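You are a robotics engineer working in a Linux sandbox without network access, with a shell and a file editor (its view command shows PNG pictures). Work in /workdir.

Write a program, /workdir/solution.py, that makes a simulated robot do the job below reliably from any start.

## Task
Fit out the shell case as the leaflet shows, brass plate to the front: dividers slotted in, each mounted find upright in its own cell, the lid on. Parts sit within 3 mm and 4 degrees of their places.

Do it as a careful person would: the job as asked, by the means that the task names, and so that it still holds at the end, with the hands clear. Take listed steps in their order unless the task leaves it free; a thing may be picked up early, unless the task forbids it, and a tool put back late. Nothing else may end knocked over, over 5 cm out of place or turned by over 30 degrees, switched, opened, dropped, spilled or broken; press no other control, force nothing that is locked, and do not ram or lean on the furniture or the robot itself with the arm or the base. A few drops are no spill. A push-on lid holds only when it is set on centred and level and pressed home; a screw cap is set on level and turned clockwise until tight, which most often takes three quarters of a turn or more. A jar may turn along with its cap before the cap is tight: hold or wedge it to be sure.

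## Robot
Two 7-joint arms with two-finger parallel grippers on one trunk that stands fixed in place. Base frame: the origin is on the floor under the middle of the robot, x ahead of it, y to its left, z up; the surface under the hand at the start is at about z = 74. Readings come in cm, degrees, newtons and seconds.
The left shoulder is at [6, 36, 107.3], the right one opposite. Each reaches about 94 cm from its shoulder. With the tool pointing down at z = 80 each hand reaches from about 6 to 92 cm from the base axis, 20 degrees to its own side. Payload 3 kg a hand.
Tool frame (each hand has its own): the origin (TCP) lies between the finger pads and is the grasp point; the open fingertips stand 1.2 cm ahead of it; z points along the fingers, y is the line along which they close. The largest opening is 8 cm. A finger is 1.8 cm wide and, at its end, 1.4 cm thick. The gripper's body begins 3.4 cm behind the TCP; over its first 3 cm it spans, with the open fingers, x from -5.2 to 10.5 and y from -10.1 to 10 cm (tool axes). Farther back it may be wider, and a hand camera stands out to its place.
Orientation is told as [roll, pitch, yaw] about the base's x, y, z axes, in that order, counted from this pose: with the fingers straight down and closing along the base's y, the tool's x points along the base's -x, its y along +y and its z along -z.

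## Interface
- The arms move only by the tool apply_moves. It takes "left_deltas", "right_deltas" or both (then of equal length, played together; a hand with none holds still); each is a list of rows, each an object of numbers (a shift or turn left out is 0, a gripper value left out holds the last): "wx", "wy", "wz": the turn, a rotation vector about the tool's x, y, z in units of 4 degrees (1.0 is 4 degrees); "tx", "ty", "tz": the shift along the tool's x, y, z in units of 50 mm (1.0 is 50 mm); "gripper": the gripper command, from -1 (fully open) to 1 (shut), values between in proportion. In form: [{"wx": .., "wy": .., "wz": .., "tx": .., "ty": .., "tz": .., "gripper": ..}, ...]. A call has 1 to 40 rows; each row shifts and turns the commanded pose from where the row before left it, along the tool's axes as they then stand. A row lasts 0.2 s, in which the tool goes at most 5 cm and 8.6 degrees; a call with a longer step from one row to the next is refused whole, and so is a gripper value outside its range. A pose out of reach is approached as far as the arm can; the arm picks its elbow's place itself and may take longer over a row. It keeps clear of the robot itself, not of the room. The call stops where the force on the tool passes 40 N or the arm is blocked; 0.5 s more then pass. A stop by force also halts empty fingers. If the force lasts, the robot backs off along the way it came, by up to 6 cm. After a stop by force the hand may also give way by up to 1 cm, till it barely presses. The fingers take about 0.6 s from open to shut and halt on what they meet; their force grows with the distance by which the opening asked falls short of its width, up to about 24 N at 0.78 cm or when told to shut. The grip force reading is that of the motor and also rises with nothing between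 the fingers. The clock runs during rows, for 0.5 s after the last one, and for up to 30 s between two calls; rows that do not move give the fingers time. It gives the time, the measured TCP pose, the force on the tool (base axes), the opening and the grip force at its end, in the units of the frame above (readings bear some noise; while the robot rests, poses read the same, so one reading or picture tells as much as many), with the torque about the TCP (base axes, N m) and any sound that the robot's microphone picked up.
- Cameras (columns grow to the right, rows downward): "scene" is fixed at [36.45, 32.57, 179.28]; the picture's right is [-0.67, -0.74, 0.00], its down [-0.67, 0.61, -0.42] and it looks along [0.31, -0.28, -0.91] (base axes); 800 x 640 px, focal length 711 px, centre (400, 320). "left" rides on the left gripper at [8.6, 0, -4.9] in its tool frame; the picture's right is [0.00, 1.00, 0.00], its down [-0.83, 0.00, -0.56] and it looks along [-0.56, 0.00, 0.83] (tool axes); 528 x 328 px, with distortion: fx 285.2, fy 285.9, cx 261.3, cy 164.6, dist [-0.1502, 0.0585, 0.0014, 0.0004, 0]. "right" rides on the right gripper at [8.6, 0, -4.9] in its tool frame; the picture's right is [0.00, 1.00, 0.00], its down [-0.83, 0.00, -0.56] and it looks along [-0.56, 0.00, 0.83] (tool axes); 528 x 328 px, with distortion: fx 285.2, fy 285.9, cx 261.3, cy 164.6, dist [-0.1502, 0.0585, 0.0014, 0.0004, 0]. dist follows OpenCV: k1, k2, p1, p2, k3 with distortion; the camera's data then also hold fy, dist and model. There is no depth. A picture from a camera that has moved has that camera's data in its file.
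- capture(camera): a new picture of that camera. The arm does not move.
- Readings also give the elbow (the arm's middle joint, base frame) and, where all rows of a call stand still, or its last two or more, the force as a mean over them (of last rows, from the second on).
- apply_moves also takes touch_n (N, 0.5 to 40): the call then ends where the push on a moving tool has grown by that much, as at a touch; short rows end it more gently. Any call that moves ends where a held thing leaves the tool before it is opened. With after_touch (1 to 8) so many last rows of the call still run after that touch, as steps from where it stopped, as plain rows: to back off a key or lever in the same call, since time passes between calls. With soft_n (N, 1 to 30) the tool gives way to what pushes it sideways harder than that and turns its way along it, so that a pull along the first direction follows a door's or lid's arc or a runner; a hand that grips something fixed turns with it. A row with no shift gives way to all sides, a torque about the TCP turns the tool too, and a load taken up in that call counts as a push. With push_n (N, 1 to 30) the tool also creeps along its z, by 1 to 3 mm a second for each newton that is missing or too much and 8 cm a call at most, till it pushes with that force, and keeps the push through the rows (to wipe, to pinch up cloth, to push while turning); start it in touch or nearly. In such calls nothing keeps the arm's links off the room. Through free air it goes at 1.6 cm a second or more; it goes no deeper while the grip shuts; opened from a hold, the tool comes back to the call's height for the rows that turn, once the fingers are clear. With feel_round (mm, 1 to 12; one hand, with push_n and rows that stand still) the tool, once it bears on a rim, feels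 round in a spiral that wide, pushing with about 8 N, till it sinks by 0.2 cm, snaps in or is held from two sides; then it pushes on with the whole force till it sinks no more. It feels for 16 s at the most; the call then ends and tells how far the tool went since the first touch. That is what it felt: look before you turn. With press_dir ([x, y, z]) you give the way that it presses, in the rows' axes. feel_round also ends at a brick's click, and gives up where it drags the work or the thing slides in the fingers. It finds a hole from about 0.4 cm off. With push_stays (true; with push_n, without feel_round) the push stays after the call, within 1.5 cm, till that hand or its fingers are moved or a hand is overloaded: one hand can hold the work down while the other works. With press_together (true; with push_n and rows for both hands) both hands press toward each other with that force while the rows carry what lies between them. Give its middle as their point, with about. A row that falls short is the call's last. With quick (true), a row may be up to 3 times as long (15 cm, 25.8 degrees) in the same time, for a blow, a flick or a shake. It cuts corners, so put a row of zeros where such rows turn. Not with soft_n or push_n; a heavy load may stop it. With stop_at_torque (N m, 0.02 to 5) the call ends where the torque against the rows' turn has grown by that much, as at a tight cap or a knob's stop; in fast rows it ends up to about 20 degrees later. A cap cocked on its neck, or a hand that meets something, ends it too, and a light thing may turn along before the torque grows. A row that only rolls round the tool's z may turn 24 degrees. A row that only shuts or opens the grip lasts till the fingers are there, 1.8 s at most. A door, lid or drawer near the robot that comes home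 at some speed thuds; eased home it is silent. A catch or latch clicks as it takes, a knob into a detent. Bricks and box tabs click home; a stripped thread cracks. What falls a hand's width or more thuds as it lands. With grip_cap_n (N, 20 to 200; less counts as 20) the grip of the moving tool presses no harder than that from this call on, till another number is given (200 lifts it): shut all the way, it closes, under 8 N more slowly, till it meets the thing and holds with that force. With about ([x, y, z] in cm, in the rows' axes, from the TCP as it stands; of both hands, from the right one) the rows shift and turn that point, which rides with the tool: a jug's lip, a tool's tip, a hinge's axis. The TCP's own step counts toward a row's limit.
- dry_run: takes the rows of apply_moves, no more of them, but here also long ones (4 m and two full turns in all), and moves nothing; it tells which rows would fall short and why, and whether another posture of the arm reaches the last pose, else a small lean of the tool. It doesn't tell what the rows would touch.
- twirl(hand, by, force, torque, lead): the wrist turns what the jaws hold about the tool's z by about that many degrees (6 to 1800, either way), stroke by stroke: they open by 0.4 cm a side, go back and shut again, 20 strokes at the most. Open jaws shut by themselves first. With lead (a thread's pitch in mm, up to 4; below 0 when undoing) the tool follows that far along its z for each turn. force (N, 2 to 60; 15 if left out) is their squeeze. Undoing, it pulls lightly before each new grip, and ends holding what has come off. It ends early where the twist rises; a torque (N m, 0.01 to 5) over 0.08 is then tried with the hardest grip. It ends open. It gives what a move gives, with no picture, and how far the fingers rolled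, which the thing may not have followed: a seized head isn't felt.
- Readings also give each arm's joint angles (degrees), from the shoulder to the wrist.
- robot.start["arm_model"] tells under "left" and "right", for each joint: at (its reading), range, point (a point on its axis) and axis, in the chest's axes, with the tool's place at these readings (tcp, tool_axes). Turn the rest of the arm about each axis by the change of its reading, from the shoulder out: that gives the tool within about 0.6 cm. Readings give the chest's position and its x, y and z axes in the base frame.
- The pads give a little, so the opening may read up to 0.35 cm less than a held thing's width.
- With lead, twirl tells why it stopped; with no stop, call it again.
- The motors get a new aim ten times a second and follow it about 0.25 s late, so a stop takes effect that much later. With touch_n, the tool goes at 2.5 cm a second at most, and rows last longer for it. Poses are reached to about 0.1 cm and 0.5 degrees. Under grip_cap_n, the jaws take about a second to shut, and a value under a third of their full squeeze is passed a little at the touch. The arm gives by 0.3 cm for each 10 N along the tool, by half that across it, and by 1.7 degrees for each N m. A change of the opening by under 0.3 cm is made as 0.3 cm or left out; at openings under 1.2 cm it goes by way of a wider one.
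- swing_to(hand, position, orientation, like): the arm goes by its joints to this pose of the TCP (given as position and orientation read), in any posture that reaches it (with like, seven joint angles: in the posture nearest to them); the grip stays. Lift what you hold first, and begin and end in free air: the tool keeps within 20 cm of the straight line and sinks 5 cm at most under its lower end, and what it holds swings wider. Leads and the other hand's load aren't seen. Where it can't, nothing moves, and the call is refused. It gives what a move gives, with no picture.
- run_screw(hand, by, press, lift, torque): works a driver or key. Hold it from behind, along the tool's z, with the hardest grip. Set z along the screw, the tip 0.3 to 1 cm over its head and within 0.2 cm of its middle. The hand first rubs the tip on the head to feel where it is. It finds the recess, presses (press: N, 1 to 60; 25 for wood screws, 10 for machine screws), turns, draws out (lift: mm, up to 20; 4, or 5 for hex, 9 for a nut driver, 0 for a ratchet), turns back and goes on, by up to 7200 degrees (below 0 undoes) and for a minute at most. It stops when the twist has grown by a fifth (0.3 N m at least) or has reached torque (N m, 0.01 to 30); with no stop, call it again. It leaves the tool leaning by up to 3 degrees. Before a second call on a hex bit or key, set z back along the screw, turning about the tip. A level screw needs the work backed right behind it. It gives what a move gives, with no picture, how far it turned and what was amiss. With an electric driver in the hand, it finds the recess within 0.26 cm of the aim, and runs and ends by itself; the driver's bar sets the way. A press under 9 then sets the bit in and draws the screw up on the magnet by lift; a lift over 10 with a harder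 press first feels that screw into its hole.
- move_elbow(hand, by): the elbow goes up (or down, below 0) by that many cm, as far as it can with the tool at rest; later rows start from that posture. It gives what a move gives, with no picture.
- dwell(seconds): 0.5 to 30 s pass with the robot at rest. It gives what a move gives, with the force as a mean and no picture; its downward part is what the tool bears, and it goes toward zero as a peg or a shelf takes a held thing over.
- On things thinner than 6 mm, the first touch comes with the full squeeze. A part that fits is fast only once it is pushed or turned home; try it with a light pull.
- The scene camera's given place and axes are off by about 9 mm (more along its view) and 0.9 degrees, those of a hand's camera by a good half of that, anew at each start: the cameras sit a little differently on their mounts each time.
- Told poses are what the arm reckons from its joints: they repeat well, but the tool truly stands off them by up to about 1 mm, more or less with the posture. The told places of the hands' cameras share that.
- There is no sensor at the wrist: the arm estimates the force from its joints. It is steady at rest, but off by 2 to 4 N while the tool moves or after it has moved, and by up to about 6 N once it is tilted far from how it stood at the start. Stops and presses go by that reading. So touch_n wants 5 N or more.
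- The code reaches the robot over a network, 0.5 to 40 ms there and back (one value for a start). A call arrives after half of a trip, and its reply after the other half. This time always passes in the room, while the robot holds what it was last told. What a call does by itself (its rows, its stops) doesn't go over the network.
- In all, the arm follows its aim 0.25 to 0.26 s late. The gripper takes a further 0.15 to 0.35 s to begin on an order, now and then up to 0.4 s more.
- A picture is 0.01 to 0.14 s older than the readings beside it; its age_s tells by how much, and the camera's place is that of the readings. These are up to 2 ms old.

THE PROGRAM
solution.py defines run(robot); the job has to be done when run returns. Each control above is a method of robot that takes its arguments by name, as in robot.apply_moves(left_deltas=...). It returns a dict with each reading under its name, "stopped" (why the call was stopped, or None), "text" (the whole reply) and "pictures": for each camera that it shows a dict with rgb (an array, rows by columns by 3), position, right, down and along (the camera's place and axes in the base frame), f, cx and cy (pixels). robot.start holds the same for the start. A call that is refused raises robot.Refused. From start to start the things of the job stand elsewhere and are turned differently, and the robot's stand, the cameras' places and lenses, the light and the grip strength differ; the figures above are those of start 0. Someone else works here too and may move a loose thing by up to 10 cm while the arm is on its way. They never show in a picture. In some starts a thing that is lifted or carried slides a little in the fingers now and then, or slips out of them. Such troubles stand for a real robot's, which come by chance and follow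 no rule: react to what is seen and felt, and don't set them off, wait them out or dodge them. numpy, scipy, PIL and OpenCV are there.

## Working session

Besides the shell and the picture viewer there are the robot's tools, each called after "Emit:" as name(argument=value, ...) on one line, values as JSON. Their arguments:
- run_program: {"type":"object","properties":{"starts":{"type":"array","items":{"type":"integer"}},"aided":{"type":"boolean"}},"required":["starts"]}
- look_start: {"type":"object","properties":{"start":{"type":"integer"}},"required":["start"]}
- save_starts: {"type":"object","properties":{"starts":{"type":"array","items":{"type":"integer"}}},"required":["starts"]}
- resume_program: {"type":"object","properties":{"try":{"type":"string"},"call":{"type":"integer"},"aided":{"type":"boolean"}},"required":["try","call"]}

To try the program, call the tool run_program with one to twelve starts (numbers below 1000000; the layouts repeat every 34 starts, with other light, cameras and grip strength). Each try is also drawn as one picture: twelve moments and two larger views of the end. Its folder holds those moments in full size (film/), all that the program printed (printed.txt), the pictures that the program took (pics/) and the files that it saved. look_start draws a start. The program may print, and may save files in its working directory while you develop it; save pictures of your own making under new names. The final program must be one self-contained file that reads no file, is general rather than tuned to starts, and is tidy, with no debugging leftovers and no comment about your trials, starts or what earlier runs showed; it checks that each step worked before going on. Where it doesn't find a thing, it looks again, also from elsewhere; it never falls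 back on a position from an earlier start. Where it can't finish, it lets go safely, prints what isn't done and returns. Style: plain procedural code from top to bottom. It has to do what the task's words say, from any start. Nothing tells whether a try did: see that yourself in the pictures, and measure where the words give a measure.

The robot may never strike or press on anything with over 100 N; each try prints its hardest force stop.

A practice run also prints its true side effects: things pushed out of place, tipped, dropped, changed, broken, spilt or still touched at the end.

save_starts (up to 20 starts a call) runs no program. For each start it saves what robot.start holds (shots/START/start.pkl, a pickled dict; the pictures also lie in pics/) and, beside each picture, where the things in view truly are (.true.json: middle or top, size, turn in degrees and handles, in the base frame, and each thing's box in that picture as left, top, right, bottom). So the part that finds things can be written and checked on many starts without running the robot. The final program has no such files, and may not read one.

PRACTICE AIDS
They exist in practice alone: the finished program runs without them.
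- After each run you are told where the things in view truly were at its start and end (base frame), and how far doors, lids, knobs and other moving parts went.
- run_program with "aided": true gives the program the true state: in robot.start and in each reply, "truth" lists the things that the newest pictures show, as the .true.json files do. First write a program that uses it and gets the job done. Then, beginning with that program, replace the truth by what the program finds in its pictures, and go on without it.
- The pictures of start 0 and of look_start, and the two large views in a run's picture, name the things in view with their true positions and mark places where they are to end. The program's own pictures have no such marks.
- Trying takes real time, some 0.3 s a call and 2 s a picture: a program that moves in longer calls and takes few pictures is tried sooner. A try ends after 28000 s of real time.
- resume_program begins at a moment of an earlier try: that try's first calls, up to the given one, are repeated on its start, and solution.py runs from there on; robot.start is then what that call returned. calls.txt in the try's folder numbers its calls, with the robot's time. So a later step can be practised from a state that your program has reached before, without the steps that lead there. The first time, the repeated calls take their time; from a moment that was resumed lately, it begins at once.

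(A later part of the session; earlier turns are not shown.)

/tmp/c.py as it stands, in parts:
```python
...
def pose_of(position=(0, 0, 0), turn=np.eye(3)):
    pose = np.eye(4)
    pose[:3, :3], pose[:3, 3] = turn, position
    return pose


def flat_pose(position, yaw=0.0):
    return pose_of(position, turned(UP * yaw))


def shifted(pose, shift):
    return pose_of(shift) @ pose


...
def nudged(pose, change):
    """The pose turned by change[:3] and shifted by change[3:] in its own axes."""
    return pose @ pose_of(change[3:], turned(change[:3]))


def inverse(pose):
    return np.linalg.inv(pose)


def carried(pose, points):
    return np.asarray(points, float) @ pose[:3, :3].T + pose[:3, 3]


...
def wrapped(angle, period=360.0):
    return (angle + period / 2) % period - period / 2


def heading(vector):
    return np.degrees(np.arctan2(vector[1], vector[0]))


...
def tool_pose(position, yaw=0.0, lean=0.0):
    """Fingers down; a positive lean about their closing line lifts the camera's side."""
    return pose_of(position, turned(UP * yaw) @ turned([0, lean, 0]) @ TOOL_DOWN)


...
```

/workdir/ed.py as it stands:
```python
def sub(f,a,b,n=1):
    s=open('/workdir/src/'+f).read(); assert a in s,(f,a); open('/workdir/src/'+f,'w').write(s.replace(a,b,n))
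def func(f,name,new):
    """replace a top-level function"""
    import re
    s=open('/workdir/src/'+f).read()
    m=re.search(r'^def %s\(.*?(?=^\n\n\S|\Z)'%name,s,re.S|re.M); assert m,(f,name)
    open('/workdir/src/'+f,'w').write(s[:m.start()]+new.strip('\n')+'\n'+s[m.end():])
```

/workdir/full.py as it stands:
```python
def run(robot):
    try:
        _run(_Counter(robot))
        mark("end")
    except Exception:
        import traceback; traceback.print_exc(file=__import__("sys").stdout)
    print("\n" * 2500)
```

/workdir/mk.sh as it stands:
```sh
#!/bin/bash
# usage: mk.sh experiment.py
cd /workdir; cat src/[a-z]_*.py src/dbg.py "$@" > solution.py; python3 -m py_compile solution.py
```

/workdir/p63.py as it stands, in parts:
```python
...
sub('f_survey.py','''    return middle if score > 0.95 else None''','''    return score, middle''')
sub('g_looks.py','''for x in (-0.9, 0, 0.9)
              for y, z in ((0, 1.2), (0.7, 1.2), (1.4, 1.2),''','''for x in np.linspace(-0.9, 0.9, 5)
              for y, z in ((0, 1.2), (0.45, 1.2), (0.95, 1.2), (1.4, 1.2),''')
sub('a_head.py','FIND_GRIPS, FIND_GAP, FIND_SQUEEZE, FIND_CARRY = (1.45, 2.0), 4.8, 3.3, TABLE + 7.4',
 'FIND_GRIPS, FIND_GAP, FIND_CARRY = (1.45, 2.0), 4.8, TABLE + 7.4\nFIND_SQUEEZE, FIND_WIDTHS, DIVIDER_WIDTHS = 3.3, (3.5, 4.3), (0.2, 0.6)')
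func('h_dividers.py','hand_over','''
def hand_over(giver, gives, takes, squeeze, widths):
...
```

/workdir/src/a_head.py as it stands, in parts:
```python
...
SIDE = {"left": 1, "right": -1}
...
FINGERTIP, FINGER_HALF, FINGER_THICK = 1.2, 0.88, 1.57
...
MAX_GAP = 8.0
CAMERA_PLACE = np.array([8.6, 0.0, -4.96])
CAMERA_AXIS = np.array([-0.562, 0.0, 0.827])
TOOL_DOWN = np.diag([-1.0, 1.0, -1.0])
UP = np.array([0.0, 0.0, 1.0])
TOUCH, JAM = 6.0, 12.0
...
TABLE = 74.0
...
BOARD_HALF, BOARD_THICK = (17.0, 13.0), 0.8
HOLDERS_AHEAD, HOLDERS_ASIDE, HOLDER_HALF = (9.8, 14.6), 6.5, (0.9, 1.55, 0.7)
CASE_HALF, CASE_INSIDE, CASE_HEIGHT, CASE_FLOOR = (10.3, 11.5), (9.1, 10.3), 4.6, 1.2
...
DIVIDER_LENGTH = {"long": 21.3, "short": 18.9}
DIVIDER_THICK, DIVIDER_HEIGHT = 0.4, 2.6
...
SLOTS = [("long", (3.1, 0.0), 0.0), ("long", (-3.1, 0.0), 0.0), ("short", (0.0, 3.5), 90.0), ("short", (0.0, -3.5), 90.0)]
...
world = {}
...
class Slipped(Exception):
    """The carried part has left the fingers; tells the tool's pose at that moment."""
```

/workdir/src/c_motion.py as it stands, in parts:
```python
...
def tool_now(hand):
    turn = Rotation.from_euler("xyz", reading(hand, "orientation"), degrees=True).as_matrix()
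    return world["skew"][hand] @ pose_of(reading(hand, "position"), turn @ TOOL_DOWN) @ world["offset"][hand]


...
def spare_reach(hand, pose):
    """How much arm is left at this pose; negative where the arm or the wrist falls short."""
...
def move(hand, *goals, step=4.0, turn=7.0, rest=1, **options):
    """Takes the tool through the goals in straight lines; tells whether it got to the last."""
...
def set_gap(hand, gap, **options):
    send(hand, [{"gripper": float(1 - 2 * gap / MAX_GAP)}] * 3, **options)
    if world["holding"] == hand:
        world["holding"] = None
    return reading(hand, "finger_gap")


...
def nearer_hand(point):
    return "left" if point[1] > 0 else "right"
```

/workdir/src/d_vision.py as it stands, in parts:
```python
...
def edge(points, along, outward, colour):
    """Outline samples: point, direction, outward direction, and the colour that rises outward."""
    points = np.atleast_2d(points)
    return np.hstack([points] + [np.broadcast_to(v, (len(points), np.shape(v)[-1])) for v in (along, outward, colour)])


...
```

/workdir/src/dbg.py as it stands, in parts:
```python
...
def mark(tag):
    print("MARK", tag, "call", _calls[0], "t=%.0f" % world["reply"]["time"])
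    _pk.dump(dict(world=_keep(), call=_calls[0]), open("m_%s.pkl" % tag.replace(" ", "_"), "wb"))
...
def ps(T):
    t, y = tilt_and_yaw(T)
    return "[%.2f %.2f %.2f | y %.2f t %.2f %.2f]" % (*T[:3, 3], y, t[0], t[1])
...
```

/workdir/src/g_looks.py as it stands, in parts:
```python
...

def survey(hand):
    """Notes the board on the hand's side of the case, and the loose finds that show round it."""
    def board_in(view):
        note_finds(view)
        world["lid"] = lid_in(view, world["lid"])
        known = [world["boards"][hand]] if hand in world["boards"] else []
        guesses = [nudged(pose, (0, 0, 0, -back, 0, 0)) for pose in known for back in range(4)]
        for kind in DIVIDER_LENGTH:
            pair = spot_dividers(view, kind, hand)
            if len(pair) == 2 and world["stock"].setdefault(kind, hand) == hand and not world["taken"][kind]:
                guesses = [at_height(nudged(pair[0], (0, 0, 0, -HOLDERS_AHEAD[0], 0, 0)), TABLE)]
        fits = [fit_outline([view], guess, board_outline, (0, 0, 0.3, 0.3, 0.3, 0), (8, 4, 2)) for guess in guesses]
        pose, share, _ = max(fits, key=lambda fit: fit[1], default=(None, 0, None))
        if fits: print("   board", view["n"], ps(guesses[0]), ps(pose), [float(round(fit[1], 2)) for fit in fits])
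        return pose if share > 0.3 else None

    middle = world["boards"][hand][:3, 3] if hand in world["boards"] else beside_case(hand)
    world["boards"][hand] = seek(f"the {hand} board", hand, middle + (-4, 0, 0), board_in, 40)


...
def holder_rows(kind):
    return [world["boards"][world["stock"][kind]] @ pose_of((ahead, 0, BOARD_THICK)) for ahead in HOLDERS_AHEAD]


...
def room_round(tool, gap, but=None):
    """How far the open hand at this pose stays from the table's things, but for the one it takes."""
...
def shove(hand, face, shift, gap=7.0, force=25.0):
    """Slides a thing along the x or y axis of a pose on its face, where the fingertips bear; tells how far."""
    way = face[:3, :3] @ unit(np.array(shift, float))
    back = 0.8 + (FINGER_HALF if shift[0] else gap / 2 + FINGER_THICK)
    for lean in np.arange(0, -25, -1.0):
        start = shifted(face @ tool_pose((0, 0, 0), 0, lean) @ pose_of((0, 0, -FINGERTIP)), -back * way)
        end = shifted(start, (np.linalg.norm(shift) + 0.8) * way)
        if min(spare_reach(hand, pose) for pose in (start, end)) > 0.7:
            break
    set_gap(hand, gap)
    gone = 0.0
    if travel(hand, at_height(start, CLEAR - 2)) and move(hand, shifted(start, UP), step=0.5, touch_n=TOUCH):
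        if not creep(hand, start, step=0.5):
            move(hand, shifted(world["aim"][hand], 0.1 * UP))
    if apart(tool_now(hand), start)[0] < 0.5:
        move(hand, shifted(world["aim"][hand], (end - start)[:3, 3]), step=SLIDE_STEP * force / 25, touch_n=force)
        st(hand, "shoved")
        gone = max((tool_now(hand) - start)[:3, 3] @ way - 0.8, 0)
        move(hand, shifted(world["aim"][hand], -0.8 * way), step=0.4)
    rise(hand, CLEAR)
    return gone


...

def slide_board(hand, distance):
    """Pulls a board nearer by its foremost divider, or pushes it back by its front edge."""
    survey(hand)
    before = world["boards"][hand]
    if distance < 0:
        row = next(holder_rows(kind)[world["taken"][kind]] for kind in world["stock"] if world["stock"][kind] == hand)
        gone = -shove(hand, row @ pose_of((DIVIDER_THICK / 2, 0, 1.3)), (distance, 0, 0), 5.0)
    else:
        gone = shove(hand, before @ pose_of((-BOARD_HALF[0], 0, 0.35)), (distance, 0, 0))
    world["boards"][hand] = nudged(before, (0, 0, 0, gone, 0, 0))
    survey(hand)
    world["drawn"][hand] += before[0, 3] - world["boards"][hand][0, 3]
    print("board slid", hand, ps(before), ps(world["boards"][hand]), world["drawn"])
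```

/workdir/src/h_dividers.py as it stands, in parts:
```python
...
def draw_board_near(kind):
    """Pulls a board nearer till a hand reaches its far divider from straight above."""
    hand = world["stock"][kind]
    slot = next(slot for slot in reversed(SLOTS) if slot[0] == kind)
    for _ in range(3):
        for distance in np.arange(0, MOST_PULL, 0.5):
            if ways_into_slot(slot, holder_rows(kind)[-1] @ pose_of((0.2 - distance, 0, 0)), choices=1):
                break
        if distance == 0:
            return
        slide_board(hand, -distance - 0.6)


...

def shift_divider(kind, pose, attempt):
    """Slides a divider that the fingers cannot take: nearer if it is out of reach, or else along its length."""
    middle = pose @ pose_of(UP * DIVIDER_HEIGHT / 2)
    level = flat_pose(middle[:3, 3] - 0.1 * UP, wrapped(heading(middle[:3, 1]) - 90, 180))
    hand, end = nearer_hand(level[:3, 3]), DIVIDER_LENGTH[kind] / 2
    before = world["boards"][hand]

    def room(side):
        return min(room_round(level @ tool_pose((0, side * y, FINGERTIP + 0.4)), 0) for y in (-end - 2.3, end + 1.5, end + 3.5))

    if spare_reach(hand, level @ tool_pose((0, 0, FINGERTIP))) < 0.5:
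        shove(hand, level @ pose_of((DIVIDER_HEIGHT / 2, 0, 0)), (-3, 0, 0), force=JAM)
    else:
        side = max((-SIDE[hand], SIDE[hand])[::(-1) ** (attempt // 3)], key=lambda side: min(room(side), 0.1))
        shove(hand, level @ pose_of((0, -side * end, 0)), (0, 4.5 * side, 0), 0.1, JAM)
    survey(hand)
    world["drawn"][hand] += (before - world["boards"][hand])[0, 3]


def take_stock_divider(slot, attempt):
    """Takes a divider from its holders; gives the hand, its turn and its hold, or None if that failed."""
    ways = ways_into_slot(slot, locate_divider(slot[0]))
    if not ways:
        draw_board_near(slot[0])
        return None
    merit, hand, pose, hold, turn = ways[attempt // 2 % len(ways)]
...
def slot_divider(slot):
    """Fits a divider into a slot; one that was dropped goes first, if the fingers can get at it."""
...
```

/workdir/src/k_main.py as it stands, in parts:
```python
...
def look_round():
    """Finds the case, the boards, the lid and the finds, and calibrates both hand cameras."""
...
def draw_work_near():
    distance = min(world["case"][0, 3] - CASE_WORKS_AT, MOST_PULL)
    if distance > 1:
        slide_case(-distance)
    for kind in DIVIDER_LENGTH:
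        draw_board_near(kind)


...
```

View /workdir/v/a.png

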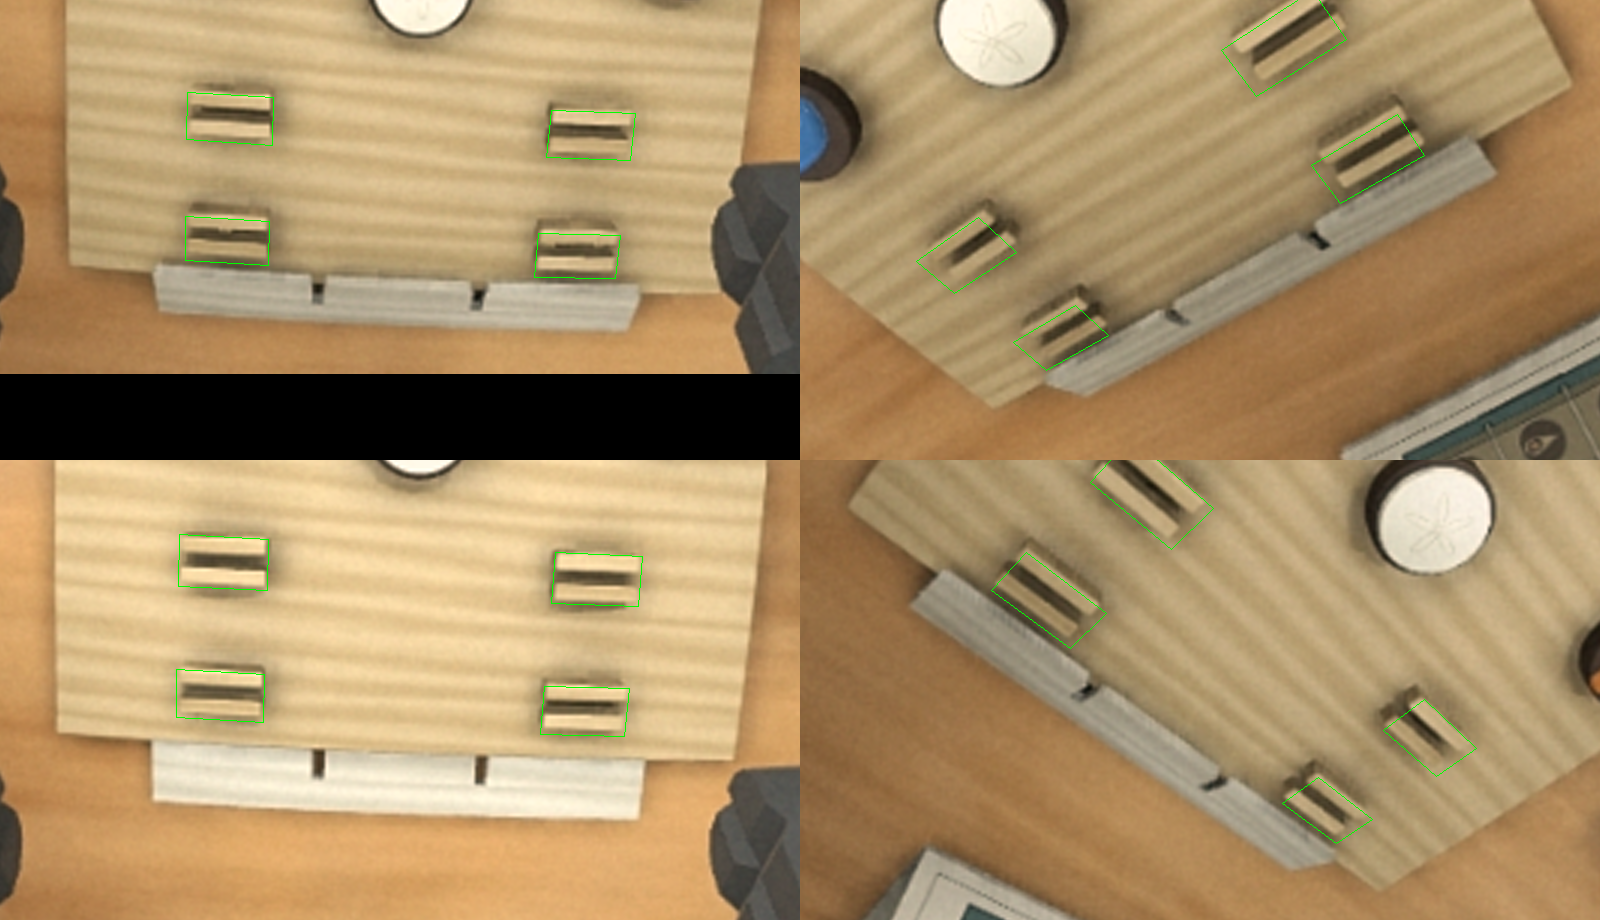

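```bash
cd /workdir && cat > p.py <<'E'
from ed import *
sub('g_looks.py','''    for lean in np.arange(0, -25, -1.0):
        start = shifted(face @ tool_pose((0, 0, 0), 0, lean) @ pose_of((0, 0, -FINGERTIP)), -back * way)
        end = shifted(start, (np.linalg.norm(shift) + 0.8) * way)
        if min(spare_reach(hand, pose) for pose in (start, end)) > 0.7:
            break
''','''    for lean, yaw in product(range(25), (0, 180)):
        start = shifted(face @ tool_pose((0, 0, 0), yaw, lean if yaw else -lean) @ pose_of(-FINGERTIP * UP), -back * way)
        end = shifted(start, (np.linalg.norm(shift) + 0.8) * way)
        if (min(spare_reach(hand, pose) for pose in (start, end)) > 0.7
                and carried(start, CAMERA_CORNER)[2] > TABLE + CASE_HEIGHT + 0.2):
            break
''')
sub('g_looks.py','-0.8 * way), step=0.4)','-0.8 * way), step=0.4, touch_n=JAM)')
sub('a_head.py','CAMERA_AXIS =','CAMERA_CORNER = (11.0, 0.0, -4.6)\nCAMERA_AXIS =')
func('g_looks.py','slide_board','''
def slide_board(hand, distance):
    """Pulls a board nearer by its foremost divider or by its holders, or pushes it back by its front edge."""
    survey(hand)
    before = world["boards"][hand]
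    kind = next(kind for kind in world["stock"] if world["stock"][kind] == hand)
    standing = holder_rows(kind)[world["taken"][kind]:]
    if distance > 0:
        face, gap = before @ pose_of((-BOARD_HALF[0], 0, 0.35)), 7.0
    elif standing:
        face, gap = standing[0] @ pose_of((DIVIDER_THICK / 2, 0, 1.3)), 5.0
    else:
        face, gap = holder_rows(kind)[0] @ pose_of((HOLDER_HALF[0] - 0.1, 0, 0.3)), MAX_GAP
    gone = np.sign(distance) * shove(hand, face, (distance, 0, 0), gap)
    world["boards"][hand] = nudged(before, (0, 0, 0, gone, 0, 0))
    survey(hand, before)
    world["drawn"][hand] += before[0, 3] - world["boards"][hand][0, 3]
    print("board slid", hand, ps(before), ps(world["boards"][hand]), world["drawn"])
''')
sub('g_looks.py','''def survey(hand):
    """Notes the board on the hand's side of the case, and the loose finds that show round it."""''','''def survey(hand, *former):
    """Notes the board on the hand's side of the case, which may still be at a former pose, and the finds round it."""''')
sub('g_looks.py','known = [world["boards"][hand]] if hand','known = [world["boards"][hand], *former] if hand')
func('h_dividers.py','shift_divider','''
def shift_divider(kind, pose, attempt):
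    """Slides the board off a divider that the fingers cannot take, or the divider nearer or along its length."""
    middle = pose @ pose_of(UP * DIVIDER_HEIGHT / 2)
    level = flat_pose(middle[:3, 3] - 0.1 * UP, wrapped(heading(middle[:3, 1]) - 90, 180))
    hand, end = nearer_hand(level[:3, 3]), DIVIDER_LENGTH[kind] / 2
    before = world["boards"][hand]
    behind, aside, _ = carried(inverse(before), level[:3, 3]) - (BOARD_HALF[0], 0, 0)
    too_far = max(0.5 - spare_reach(hand, level @ tool_pose((0, 0, FINGERTIP))), 0)

    def room(side):
        return min(room_round(level @ tool_pose((0, side * y, FINGERTIP + 0.4)), 0) for y in (-end - 2.3, end + 1.5, end + 3.5))

    print("   shift behind %.1f too far %.1f" % (behind, too_far))
    if 0 < behind < 3.5 + too_far and abs(aside) < BOARD_HALF[1] and world["drawn"][hand] < 11 and attempt % 4 < 3:
        slide_board(hand, behind - too_far - 4.2)
        return
    if too_far:
        shove(hand, level @ pose_of((DIVIDER_HEIGHT / 2, 0, 0)), (-min(too_far + 0.3, 4), 0, 0), force=JAM)
    else:
        side = max((-SIDE[hand], SIDE[hand])[::(-1) ** (attempt // 4 + 1)], key=lambda side: min(room(side), 0.1))
        shove(hand, level @ pose_of((0, -side * end, 0)), (0, 4.5 * side, 0), 0.1, JAM)
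    survey(hand)
    world["drawn"][hand] += (before - world["boards"][hand])[0, 3]
''')
E
PYTHONPATH=. python3 p.py
cat > e33.py <<'E'
_rng = np.random.default_rng(int(__import__("time").time() * 1000) % 100000)
_take = take_divider; _dropped = set()
def take_divider(hand, kind, pose, hold):
    ok = _take(hand, kind, pose, hold)
    if ok and world["taken"][kind] == 1 and kind not in _dropped:
        _dropped.add(kind)
        at = shifted(world["aim"][hand], (_rng.uniform(0.6, 2.2), _rng.uniform(-2, 2), -_rng.uniform(0, 2)))
        move(hand, at, step=0.5); set_gap(hand, 1.2); print("DROP", kind, at[:3, 3])
        raise Slipped(tool_now(hand))
    return ok
def do_job():
    look_round(); draw_work_near()
    for slot in SLOTS: slot_divider(slot)
    mark("slotted")
E
./mk.sh e33.py full.py
```

```text
(no output)
```

Emit:
run_program(starts=[142,145,146], aided=true)

```text
start 142: the program ran to its end; ended at 1156 s after 594 calls; force stops 1, the hardest at 42 N; side effects: none; picture: runs/063_start142/film.png
truly, at the start (base frame, cm): long divider middle [81.2, 34.8, 76.1], turned -91.0 degrees; short divider middle [82.6, -23.5, 76.1], turned -90.0 degrees; long divider middle [86.0, 34.7, 76.1], turned -91.0 degrees; short divider middle [87.4, -23.5, 76.1], turned -90.0 degrees; mounted pink scallop middle [68.3, -31.3, 75.8], turned -90.0 degrees; mounted green sea glass middle [61.1, -18.4, 75.6], turned -39.0 degrees; mounted white sand dollar middle [77.4, -23.5, 75.7], turned -67.0 degrees; mounted brown cockle middle [56.3, -36.2, 75.9], turned -136.0 degrees; mounted orange starfish middle [75.5, -14.0, 75.8], turned -38.0 degrees; mounted purple scallop middle [57.2, -25.2, 75.8], turned -91.0 degrees; mounted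 blue sea glass middle [75.8, -31.3, 75.6], turned -67.0 degrees; mounted beige whelk middle [68.3, -15.7, 76.1], turned -44.0 degrees; mounted yellow cockle middle [68.3, -23.5, 75.9], turned -113.0 degrees; glazed case lid middle [66.2, 35.1, 76.5], turned -91.0 degrees; shell case middle [73.8, 4.5, 76.3], turned -90.0 degrees; case lid board middle [71.4, 35.0, 74.8], turned -91.0 degrees
truly, at the end (base frame, cm): long divider middle [72.8, 4.4, 76.5], turned -91.0 degrees; short divider middle [69.8, 8.0, 76.5], turned -1.0 degrees; long divider middle [66.6, 4.5, 76.5], turned -91.0 degrees; short divider middle [69.7, 1.0, 76.5], turned -1.0 degrees; mounted pink scallop middle [68.4, -31.2, 75.8], turned -90.0 degrees; mounted green sea glass middle [61.2, -18.4, 75.6], turned -38.0 degrees; mounted white sand dollar middle [77.4, -23.4, 75.7], turned -67.0 degrees; mounted brown cockle middle [56.6, -36.2, 75.9], turned -136.0 degrees; mounted orange starfish middle [75.5, -13.9, 75.8], turned -38.0 degrees; mounted purple scallop middle [57.3, -25.1, 75.8], turned -91.0 degrees; mounted blue sea glass middle [75.9, -31.2, 75.6], turned -67.0 degrees; mounted beige whelk middle [68.4, -15.7, 76.1], turned -44.0 degrees; mounted yellow cockle middle [68.4, -23.4, 75.9], turned -113.0 degrees; glazed case lid middle [66.2, 35.1, 76.5], turned -91.0 degrees; case lid board middle [71.3, 35.0, 74.8], turned -91.0 degrees; mounted shell board middle [72.9, -23.4, 74.8], turned -90.0 degrees

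start 145: the program ran to its end; ended at 979 s after 458 calls; force stops 0; side effects: case shell2 on the floor; picture: runs/063_start145/film.png
truly, at the start (base frame, cm): long divider middle [81.7, 27.1, 76.1], turned -93.0 degrees; short divider middle [82.6, -28.5, 76.1], turned -90.0 degrees; long divider middle [86.5, 26.8, 76.1], turned -93.0 degrees; short divider middle [87.4, -28.5, 76.1], turned -90.0 degrees; mounted pink scallop middle [64.9, -37.3, 75.8], turned 24.0 degrees; mounted green sea glass middle [54.6, -21.9, 75.3], turned -104.0 degrees; mounted white sand dollar middle [75.8, -28.5, 75.7], turned -90.0 degrees; mounted brown cockle middle [58.5, -35.3, 75.9], turned -80.0 degrees; mounted orange starfish middle [75.1, -18.7, 75.8], turned -54.0 degrees; mounted purple scallop middle [60.8, -28.5, 75.8], turned -44.0 degrees; mounted blue sea glass middle [74.9, -37.8, 75.6], turned -169.0 degrees; mounted beige whelk middle [66.7, -20.6, 76.1], turned -6.0 degrees; mounted yellow cockle middle [68.3, -28.5, 75.9], turned -113.0 degrees; glazed case lid middle [65.3, 27.9, 76.5], turned 178.0 degrees; shell case middle [73.8, -0.5, 76.3], turned -90.0 degrees; case lid board middle [71.9, 27.6, 74.8], turned -93.0 degrees
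truly, at the end (base frame, cm): long divider middle [73.1, -0.7, 76.5], turned -91.0 degrees; short divider middle [82.6, -28.7, 76.1], turned -91.0 degrees; long divider middle [88.2, 25.5, 76.1], turned -93.0 degrees; short divider middle [87.4, -28.7, 76.1], turned -91.0 degrees; mounted pink scallop middle [64.8, -37.3, 75.8], turned 24.0 degrees; mounted white sand dollar middle [75.8, -28.6, 75.7], turned -91.0 degrees; mounted brown cockle middle [58.5, -35.2, 75.9], turned -81.0 degrees; mounted orange starfish middle [75.2, -18.8, 75.8], turned -54.0 degrees; mounted purple scallop middle [60.8, -28.4, 75.8], turned -45.0 degrees; mounted blue sea glass middle [74.8, -37.9, 75.6], turned -170.0 degrees; mounted beige whelk middle [66.8, -20.6, 76.1], turned -7.0 degrees; mounted yellow cockle middle [68.3, -28.5, 75.9], turned -114.0 degrees; glazed case lid middle [67.1, 27.7, 76.5], turned 177.0 degrees; case lid board middle [72.5, 27.6, 74.8], turned -93.0 degrees; mounted shell board middle [72.8, -28.6, 74.8], turned -91.0 degrees

start 146: the program ran to its end; ended at 1502 s after 698 calls; force stops 0; side effects: case shell4 on the floor; picture: runs/063_start146/film.png
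truly, at the start (base frame, cm): long divider middle [81.2, 30.3, 76.1], turned -91.0 degrees; short divider middle [82.6, -28.5, 76.1], turned -90.0 degrees; long divider middle [86.0, 30.2, 76.1], turned -91.0 degrees; short divider middle [87.4, -28.5, 76.1], turned -90.0 degrees; mounted pink scallop middle [68.3, -36.3, 75.8], turned -90.0 degrees; mounted green sea glass middle [57.7, -19.5, 75.6], turned 29.0 degrees; mounted white sand dollar middle [75.8, -28.5, 75.7], turned -90.0 degrees; mounted brown cockle middle [55.1, -40.7, 75.7], turned 54.0 degrees; mounted orange starfish middle [75.8, -20.7, 75.8], turned -113.0 degrees; mounted purple scallop middle [56.7, -26.4, 75.8], turned 44.0 degrees; mounted blue sea glass middle [75.8, -36.3, 75.6], turned -67.0 degrees; mounted beige whelk middle [68.3, -20.7, 76.1], turned -44.0 degrees; mounted yellow cockle middle [64.5, -29.2, 75.9], turned -138.0 degrees; glazed case lid middle [66.2, 30.5, 76.5], turned -91.0 degrees; mounted shell board middle [72.8, -28.5, 74.8], turned -90.0 degrees; shell case middle [73.8, -0.5, 76.3], turned -90.0 degrees
truly, at the end (base frame, cm): long divider middle [72.9, -0.7, 76.5], turned 90.0 degrees; short divider middle [69.9, 2.9, 76.5], turned 180.0 degrees; long divider middle [66.7, -0.6, 76.5], turned -90.0 degrees; short divider middle [89.5, -29.4, 74.2], turned -90.0 degrees; mounted pink scallop middle [66.8, -36.2, 75.8], turned -90.0 degrees; mounted green sea glass middle [56.4, -19.3, 75.6], turned 29.0 degrees; mounted white sand dollar middle [74.3, -28.5, 75.7], turned -91.0 degrees; mounted brown cockle middle [64.5, -61.0, 0.9], turned 2.0 degrees; mounted orange starfish middle [74.4, -20.7, 75.8], turned -114.0 degrees; mounted purple scallop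 middle [55.5, -26.4, 75.8], turned 44.0 degrees; mounted blue sea glass middle [74.2, -36.3, 75.6], turned -67.0 degrees; mounted beige whelk middle [67.0, -20.6, 76.1], turned -44.0 degrees; mounted yellow cockle middle [63.1, -29.1, 75.9], turned -139.0 degrees; glazed case lid middle [66.4, 30.6, 76.5], turned -92.0 degrees; case lid board middle [71.5, 30.4, 74.8], turned -92.0 degrees; mounted shell board middle [71.2, -28.5, 74.8], turned -90.0 degrees
```

```bash
cd /workdir; for s in 142 145 146; do echo == $s; grep -v "^$" runs/063_start$s/printed.txt | sed -n '/DROP/,$p' | grep -E "DROP|EVENT|FALLEN|shift|shoved|board slid|ways|Stopped|RESULT|missed|at fallen|giver|taker|Trace|Error" | cut -c1-170; done
```

```text
== 142
DROP long [86.54 37.08 81.07]
FALLEN 34 [86.46 33.45 75.97 | y -0.84 t 0.26 -0.62]
   ways [] tilt 1
   shift behind -0.4 too far 0.9
   shoved left t=307 [87.10 33.47 76.96 | y -0.46 t -0.11 -13.10] F [-0.5, 0.5, 0.6] gap 6.97 0.1  
FALLEN 38 [87.65 33.51 74.58 | y -1.15 t -1.20 -65.88]
   ways [] tilt 66
   shift behind 0.8 too far 2.3
   shoved left t=358 [75.77 34.87 76.32 | y -0.66 t 0.10 -0.10] F [3.4, -1.6, 2.1] gap 7.98 0.2  
board slid left [69.89 34.98 74.00 | y -1.06 t 0.00 0.00] [64.19 35.04 74.00 | y -0.82 t 0.00 0.00] {'case': np.float64(8.58108620092574), 'left': np.float64(7.2035679520
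FALLEN 43 [87.61 33.52 74.20 | y -1.19 t -1.65 -82.39]
   ways [] tilt 82
   shift behind 6.4 too far 2.3
   shoved left t=404 [86.93 33.48 75.46 | y 179.14 t -0.27 -18.10] F [1.6, -0.2, 2.6] gap 6.97 0.0  
EVENT call 197 t=405 left [87.19 33.51 75.46 | y 179.14 t -0.27 -17.90] gap 6.97 stopped in row 3 (left hand): the force on the tool passed its limit at 42 N (the reading
FALLEN 47 [85.09 33.52 74.23 | y -1.08 t -1.24 -82.67]
   ways [0.25, 0.23, 0.21, 0.19, 0.17, 0.15] tilt 83
   at fallen 0.17 left t=458 [85.20 39.69 75.26 | y -91.06 t -0.01 -0.40] F [-1.0, 0.2, 2.2] gap 3.63 0.1  
   giver 0.04 0.43 left t=485 [51.86 -0.36 101.51 | y 0.00 t -45.00 0.44] F [0.3, 0.0, 0.2] gap 2.51 24.9  
   taker 0.02 0.28 right t=494 [61.66 -1.56 101.57 | y -179.80 t 45.20 0.05] F [-1.6, -0.7, 0.6] gap 0.37 25.4  
FALLEN 54 [62.17 4.30 76.54 | y -0.07 t 0.08 4.13]
RESULT divider [-0.05 -0.30 0.04 | y 0.26 t 0.06 4.13]
FALLEN 62 [65.09 8.03 76.52 | y 89.89 t 0.12 0.01]
RESULT divider [-0.05 0.00 0.02 | y 0.00 t 0.01 -0.12]
DROP short [ 85.37 -23.83  82.03]
FALLEN 67 [85.40 -22.00 75.91 | y 0.27 t -0.49 -0.59]
   ways [] tilt 1
   shift behind -0.7 too far 1.1
   shoved right t=727 [85.96 -22.01 77.09 | y 0.16 t 0.04 -12.80] F [2.8, -0.9, 2.1] gap 6.99 0.1  
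FALLEN 71 [84.86 -22.00 75.56 | y 0.26 t 0.88 -55.63]
   ways [] tilt 56
   shift behind -1.2 too far 0.6
   shoved right t=766 [86.07 -21.98 76.99 | y 0.48 t 0.30 -12.00] F [2.6, 0.3, 4.8] gap 6.99 0.0  
FALLEN 75 [84.88 -22.00 75.56 | y 0.28 t 0.63 -56.64]
   ways [] tilt 57
   shift behind -1.2 too far 0.6
   shoved right t=805 [86.15 -21.98 76.94 | y 0.47 t 0.20 -12.30] F [5.0, -1.3, 6.4] gap 6.99 0.0  
FALLEN 79 [84.98 -22.00 75.50 | y 0.26 t 0.68 -59.58]
   ways [] tilt 60
   shift behind -1.0 too far 0.7
   shoved right t=847 [86.06 -22.04 76.97 | y -179.73 t 0.16 -12.70] F [5.2, 0.4, 4.4] gap 6.99 0.2  
FALLEN 83 [86.02 -22.01 74.88 | y 0.04 t 0.58 -87.95]
   ways [] tilt 88
   shift behind 0.0 too far 1.8
   shoved right t=899 [74.54 -23.49 76.32 | y 0.16 t -0.10 0.30] F [1.8, -0.3, 0.6] gap 7.98 0.1  
board slid right [69.03 -23.47 74.00 | y 0.32 t 0.00 0.00] [62.87 -23.42 74.00 | y 0.17 t 0.00 0.00] {'case': np.float64(8.58108620092574), 'left': np.float64(7.219255810
FALLEN 88 [79.92 -22.04 74.97 | y -0.21 t 0.21 -87.93]
   ways [0.23, 0.21, 0.21, 0.19, 0.17, 0.15] tilt 88
   at fallen 0.27 right t=943 [79.95 -25.80 76.07 | y 90.16 t 0.60 0.30] F [-0.4, -0.8, 1.9] gap 3.61 0.0 stopped in row 2 (right hand): the force on the tool changed 
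   giver 0.07 0.37 right t=972 [54.26 0.29 101.59 | y -0.06 t 44.80 0.28] F [-1.3, 0.9, -1.4] gap 2.48 24.5  
   taker 0.05 0.39 left t=980 [63.47 1.60 101.54 | y 179.68 t -44.90 0.36] F [-0.4, -0.7, 1.4] gap 0.37 25.3  
FALLEN 95 [64.94 1.01 76.49 | y 89.59 t 0.06 -0.01]
RESULT divider [-0.01 -0.00 -0.01 | y -0.01 t -0.01 -0.06]
   shoved left t=1069 [58.45 4.51 77.33 | y -0.56 t 0.10 -0.10] F [-3.2, 0.0, 2.2] gap 6.99 0.1  
   shoved left t=1099 [53.44 35.24 75.53 | y -0.56 t -0.00 -0.20] F [-1.4, 0.3, 1.8] gap 6.99 0.0  
board slid left [64.19 35.04 74.00 | y -0.79 t 0.00 0.00] [71.28 35.02 74.00 | y -0.71 t 0.00 0.00] {'case': np.float64(3.80504325678082), 'left': np.float64(0.1382094363
   shoved right t=1140 [54.98 -23.42 75.56 | y 0.06 t -0.10 -0.10] F [-3.0, -1.0, 1.5] gap 6.99 0.1  
board slid right [62.89 -23.42 74.00 | y 0.15 t 0.00 0.00] [72.76 -23.37 74.00 | y 0.05 t 0.00 0.00] {'case': np.float64(3.80504325678082), 'left': np.float64(0.138209436
== 145
DROP long [85.43 29.32 82.19]
FALLEN 38 [85.26 25.54 75.97 | y -2.89 t 0.14 0.02]
   ways [] tilt 0
   shift behind -1.6 too far 0.4
   shoved left t=371 [86.53 25.52 77.10 | y -2.89 t -0.27 -11.20] F [-0.5, -0.9, -1.6] gap 7.0 0.0  
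FALLEN 42 [85.26 25.57 75.98 | y -3.22 t -0.37 -0.06]
   ways [] tilt 0
   shift behind -2.9 too far 0.4
   shoved left t=412 [86.54 25.54 77.07 | y -3.23 t -0.72 -11.08] F [-1.2, -1.4, -1.9] gap 7.0 0.0  
FALLEN 46 [85.24 25.57 76.00 | y -3.10 t -0.21 -0.13]
   ways [] tilt 0
   shift behind -2.8 too far 0.4
   shoved left t=453 [86.57 25.52 77.04 | y -3.03 t -0.68 -11.08] F [0.2, -0.7, -1.9] gap 7.0 0.1  
FALLEN 50 [85.28 25.56 75.97 | y -2.88 t 0.17 -0.00]
   ways [] tilt 0
   shift behind 0.1 too far 0.4
board slid left [68.46 27.75 74.00 | y -2.97 t 0.00 0.00] [68.44 27.73 74.00 | y -2.94 t 0.00 0.00] {'case': np.float64(8.735283814885364), 'left': np.float64(4.033708350
FALLEN 55 [85.26 25.54 75.94 | y -3.05 t -0.13 -0.03]
   ways [] tilt 0
   shift behind -0.1 too far 0.4
   shoved left t=539 [86.61 25.49 77.03 | y -3.12 t -0.60 -11.08] F [-1.2, 0.0, -2.1] gap 7.0 0.0  
FALLEN 59 [85.26 25.54 75.96 | y -2.87 t 0.15 -0.08]
   ways [] tilt 0
   shift behind -0.1 too far 0.4
   shoved left t=580 [86.48 25.53 77.10 | y -2.82 t -0.54 -10.99] F [-1.0, 0.3, -2.3] gap 7.0 0.2  
FALLEN 63 [85.26 25.54 75.99 | y -2.83 t 0.37 -0.06]
   ways [] tilt 0
   shift behind -0.1 too far 0.4
   shoved left t=620 [86.56 25.49 77.05 | y -2.84 t -0.84 -10.87] F [-1.0, 0.5, -1.7] gap 7.0 0.0  
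FALLEN 67 [85.26 25.53 75.97 | y -2.85 t 0.22 -0.13]
   ways [] tilt 0
   shift behind -0.0 too far 0.4
   shoved left t=660 [86.49 25.51 77.13 | y -2.91 t -0.46 -10.99] F [-0.9, -0.8, -1.7] gap 7.0 0.1  
FALLEN 71 [85.26 25.55 75.95 | y -2.91 t 0.11 -0.12]
   ways [] tilt 0
   shift behind -0.1 too far 0.4
   shoved left t=701 [86.56 25.43 77.08 | y -3.11 t -0.50 -10.99] F [-0.2, -1.2, -2.5] gap 7.0 0.0  
FALLEN 75 [85.22 25.54 76.00 | y -2.79 t 0.36 -0.14]
   ways [] tilt 0
   shift behind -0.1 too far 0.3
   shoved left t=742 [86.48 25.50 77.04 | y -2.70 t -0.32 -11.10] F [-0.8, -0.3, -1.7] gap 7.0 0.0  
FALLEN 79 [85.25 25.55 76.01 | y -2.87 t 0.32 -0.09]
   ways [] tilt 0
   shift behind -0.1 too far 0.4
   shoved left t=783 [86.61 25.55 77.15 | y -2.85 t -0.85 -11.07] F [0.4, 0.9, -2.2] gap 7.0 0.1  
FALLEN 83 [85.26 25.56 75.94 | y -2.94 t 0.00 -0.01]
   ways [] tilt 0
   shift behind -0.1 too far 0.4
   shoved left t=824 [86.56 25.46 77.04 | y -3.01 t -0.49 -11.19] F [0.2, -0.9, -2.3] gap 7.0 0.1  
FALLEN 87 [85.24 25.55 76.00 | y -2.78 t 0.39 -0.05]
   ways [] tilt 0
   shift behind -0.1 too far 0.4
   shoved left t=864 [86.57 25.43 77.07 | y -2.90 t -0.35 -10.90] F [-0.7, 0.6, -1.7] gap 7.0 0.1  
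Stopped: a long divider does not go into its slots. Not fitted: a long divider, a short divider, a short divider, the pink scallop, the green sea glass, the white sand do
   shoved right t=896 [58.72 -0.31 77.35 | y -0.98 t -0.20 0.00] F [-3.2, 0.1, 0.2] gap 7.0 0.2  
   shoved left t=927 [54.67 28.48 75.53 | y -3.02 t -0.40 -0.08] F [-1.9, 0.4, -3.0] gap 7.0 0.0  
board slid left [68.44 27.71 74.00 | y -2.99 t 0.00 0.00] [72.59 27.51 74.00 | y -2.98 t 0.00 0.00] {'case': np.float64(3.821155823484972), 'left': np.float64(-0.06440120
   shoved right t=964 [54.98 -28.43 75.61 | y -0.38 t 0.00 0.00] F [-0.9, -1.6, -0.8] gap 7.0 0.7  
board slid right [69.73 -28.56 74.00 | y -0.39 t 0.00 0.00] [72.80 -28.64 74.00 | y -0.72 t 0.00 0.00] {'case': np.float64(3.821155823484972), 'left': np.float64(-0.06440
== 146
DROP long [85.67 34.29 82.24]
FALLEN 34 [87.84 30.56 74.73 | y -3.12 t 4.38 111.49]
   ways [] tilt 112
   shift behind 0.9 too far 2.6
   shoved left t=333 [75.61 30.17 76.38 | y -1.61 t -0.10 0.10] F [2.5, 0.6, 1.6] gap 7.99 0.4  
board slid left [69.95 30.32 74.00 | y -1.43 t 0.00 0.00] [63.97 30.53 74.00 | y -1.62 t 0.00 0.00] {'case': np.float64(8.50307714989502), 'left': np.float64(7.4507954107
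FALLEN 39 [87.84 30.57 74.18 | y -1.67 t 2.39 95.26]
   ways [] tilt 95
   shift behind 6.9 too far 2.7
   shoved left t=381 [86.73 30.63 75.48 | y 178.59 t -0.49 -19.99] F [3.5, -0.2, 4.9] gap 6.99 0.0  
FALLEN 43 [84.88 30.63 74.25 | y -1.66 t 2.51 96.61]
   ways [0.28, 0.27, 0.25, 0.25, 0.23, 0.22] tilt 97
   at fallen 0.20 left t=434 [85.10 39.97 75.28 | y -91.41 t -0.10 -0.20] F [0.0, 0.4, 0.4] gap 3.58 0.1 stopped in row 2 (left hand): the force on the tool changed  
EVENT call 220 t=443 left [85.12 40.04 95.97 | y -91.41 t -0.11 -0.30] gap 1.51 stopped in row 5 (left hand): the held thing left the tool; the commanded pose is now the 
EVENT slip 1 view 46 [ 67.32  -0.32 101.58] long divider [68.4, -0.4, 76.5] y-180 t0; beige whelk [65.4, -20.7, 76.1] y46 t0
FALLEN 47 [86.41 15.86 79.60 | y -21.19 t -11.91 4.92]
   ways [] tilt 13
   shift behind 5.8 too far 2.9
   shoved left t=486 [85.14 16.33 80.58 | y -21.41 t -6.90 -17.60] F [-0.3, 0.2, -0.3] gap 6.99 0.1  
FALLEN 51 [82.47 30.80 74.60 | y -2.71 t -3.66 -70.39]
   ways [] tilt 70
   shift behind 1.5 too far 0.0
   shoved left t=537 [72.83 30.32 76.38 | y -1.91 t -0.00 -0.10] F [1.8, 0.5, 0.0] gap 7.99 0.0  
board slid left [63.98 30.51 74.00 | y -1.66 t 0.00 0.00] [61.17 30.76 74.00 | y -1.92 t 0.00 0.00] {'case': np.float64(8.50307714989502), 'left': np.float64(10.269401254
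FALLEN 56 [82.48 30.75 74.14 | y -3.23 t -4.66 -83.43]
   ways [0.28, 0.28, 0.27, 0.27, 0.25, 0.25] tilt 84
   at fallen 0.27 left t=583 [83.04 40.04 75.26 | y -93.31 t 0.02 0.30] F [-0.6, 0.2, 0.0] gap 3.63 0.0 stopped in row 2 (left hand): the force on the tool changed  
   giver 0.05 0.31 left t=613 [48.63 -0.35 101.48 | y -0.31 t -45.00 0.24] F [-0.3, 0.6, 1.2] gap 2.48 31.1  
   taker 0.08 0.49 right t=622 [61.57 -1.56 101.53 | y -179.63 t 45.20 -0.15] F [-1.3, -1.5, -0.1] gap 0.36 31.9  
FALLEN 63 [62.17 -0.91 76.57 | y 0.10 t 0.31 5.05]
RESULT divider [-0.10 -0.33 0.07 | y 0.06 t 0.32 5.05]
FALLEN 71 [65.07 2.77 76.51 | y 90.07 t 0.16 0.01]
RESULT divider [-0.03 0.00 0.01 | y 0.03 t 0.01 -0.16]
DROP short [ 86.44 -31.08  80.68]
FALLEN 76 [86.44 -29.56 75.95 | y 0.08 t 0.17 -0.00]
   ways [] tilt 0
   shift behind -0.3 too far 1.1
   shoved right t=848 [86.91 -29.59 77.09 | y 0.09 t -0.08 -13.90] F [0.3, -0.1, -0.3] gap 7.0 0.0  
FALLEN 80 [88.15 -29.47 74.47 | y -0.33 t -0.35 -70.44]
   ways [] tilt 70
   shift behind 1.3 too far 3.0
board slid right [67.78 -28.53 74.00 | y -0.24 t 0.00 0.00] [67.62 -28.54 74.00 | y -0.29 t 0.00 0.00] {'case': np.float64(8.50307714989502), 'left': np.float64(10.269401
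FALLEN 85 [88.07 -29.44 74.58 | y -0.24 t -0.54 -70.80]
   ways [] tilt 71
   shift behind 3.4 too far 2.9
EVENT call 472 t=936 right [86.61 -29.46 75.78 | y 179.49 t -0.28 -20.90] gap 7.0  ['thud, thud', 'heard: thud, thud']
   shoved right t=936 [86.61 -29.46 75.78 | y 179.49 t -0.28 -20.90] F [3.6, 0.0, 1.8] gap 7.0 0.2  ['thud, thud']
FALLEN 89 [86.04 -29.45 74.76 | y -0.59 t -0.57 -62.03]
   ways [] tilt 62
   shift behind 1.4 too far 0.9
board slid right [67.66 -28.53 74.00 | y -0.56 t 0.00 0.00] [67.61 -28.52 74.00 | y -0.55 t 0.00 0.00] {'case': np.float64(8.50307714989502), 'left': np.float64(10.269401
FALLEN 94 [86.22 -29.45 74.66 | y -0.54 t -0.16 -63.97]
   ways [] tilt 64
   shift behind 1.6 too far 1.1
board slid right [67.67 -28.52 74.00 | y -0.58 t 0.00 0.00] [67.62 -28.52 74.00 | y -0.53 t 0.00 0.00] {'case': np.float64(8.50307714989502), 'left': np.float64(10.269401
FALLEN 99 [86.35 -29.47 74.62 | y -0.55 t -0.34 -65.72]
   ways [] tilt 66
   shift behind 1.7 too far 1.2
board slid right [67.62 -28.50 74.00 | y -0.52 t 0.00 0.00] [67.62 -28.50 74.00 | y -0.53 t 0.00 0.00] {'case': np.float64(8.50307714989502), 'left': np.float64(10.269401
FALLEN 104 [86.49 -29.43 74.61 | y -0.54 t -0.67 -66.97]
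   ways [] tilt 67
   shift behind 1.9 too far 1.4
   shoved right t=1114 [86.74 -29.52 75.68 | y 179.72 t 0.02 -15.10] F [1.5, 0.0, -0.5] gap 7.0 0.0  
FALLEN 108 [86.05 -29.42 74.69 | y -0.53 t -0.64 -61.09]
   ways [] tilt 61
   shift behind 1.4 too far 0.9
board slid right [67.64 -28.50 74.00 | y -0.53 t 0.00 0.00] [67.67 -28.52 74.00 | y -0.57 t 0.00 0.00] {'case': np.float64(8.50307714989502), 'left': np.float64(10.269401
FALLEN 113 [86.32 -29.44 74.63 | y -0.52 t -0.42 -65.23]
   ways [] tilt 65
   shift behind 1.7 too far 1.2
board slid right [67.62 -28.50 74.00 | y -0.53 t 0.00 0.00] [67.71 -28.48 74.00 | y -0.55 t 0.00 0.00] {'case': np.float64(8.50307714989502), 'left': np.float64(10.269401
FALLEN 118 [86.38 -29.44 74.60 | y -0.53 t -0.34 -65.66]
   ways [] tilt 66
   shift behind 1.7 too far 1.3
board slid right [67.66 -28.51 74.00 | y -0.53 t 0.00 0.00] [67.64 -28.49 74.00 | y -0.54 t 0.00 0.00] {'case': np.float64(8.50307714989502), 'left': np.float64(10.269401
FALLEN 123 [86.45 -29.44 74.61 | y -0.55 t -0.56 -66.60]
   ways [] tilt 67
   shift behind 1.8 too far 1.3
   shoved right t=1290 [86.71 -29.49 75.67 | y 179.72 t 0.03 -14.40] F [1.1, 0.4, -0.1] gap 7.0 0.0  
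FALLEN 127 [85.59 -29.55 75.66 | y -1.46 t -3.05 -20.00]
   ways [0.29, 0.29, 0.29, 0.26, -0.02, -0.05] tilt 20
   at fallen 0.49 right t=1339 [85.39 -24.07 77.38 | y -91.64 t -2.76 -11.92] F [-0.6, -0.1, 0.0] gap 2.17 0.0 stopped in row 2 (right hand): the force on the tool change
   missed right t=1341 [85.38 -24.05 77.37 | y -91.64 t -2.76 -11.92] F [-0.6, 0.2, -0.3] gap 0.0 11.0  
FALLEN 130 [87.24 -29.43 74.13 | y -0.60 t -1.04 -84.48]
   ways [] tilt 84
   shift behind 2.6 too far 2.2
   shoved right t=1383 [75.98 -28.63 76.35 | y -0.49 t 0.00 0.20] F [1.7, -0.9, -0.9] gap 7.97 0.5  
board slid right [68.28 -28.57 74.00 | y -0.36 t 0.00 0.00] [64.38 -28.49 74.00 | y -0.49 t 0.00 0.00] {'case': np.float64(8.50307714989502), 'left': np.float64(10.269401
Stopped: a short divider does not go into its slots. Not fitted: a short divider, the pink scallop, the green sea glass, the white sand dollar, the brown cockle, the oran
   shoved right t=1414 [58.55 -0.61 77.36 | y -0.19 t -0.40 0.20] F [-4.5, 0.6, 0.8] gap 6.97 0.3  
   shoved left t=1448 [53.64 30.99 75.55 | y -2.31 t -0.30 -0.09] F [-1.9, 0.1, -0.2] gap 6.99 0.0  
board slid left [61.18 30.71 74.00 | y -1.97 t 0.00 0.00] [71.44 30.27 74.00 | y -2.31 t 0.00 0.00] {'case': np.float64(3.780853160313896), 'left': np.float64(0.010125030
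   shoved right t=1486 [53.30 -28.40 75.55 | y -0.29 t 0.30 0.10] F [-0.7, -0.5, 0.8] gap 6.96 0.1  
board slid right [64.38 -28.53 74.00 | y -0.47 t 0.00 0.00] [71.18 -28.56 74.00 | y -0.41 t 0.00 0.00] {'case': np.float64(3.780853160313896), 'left': np.float64(0.010125
```

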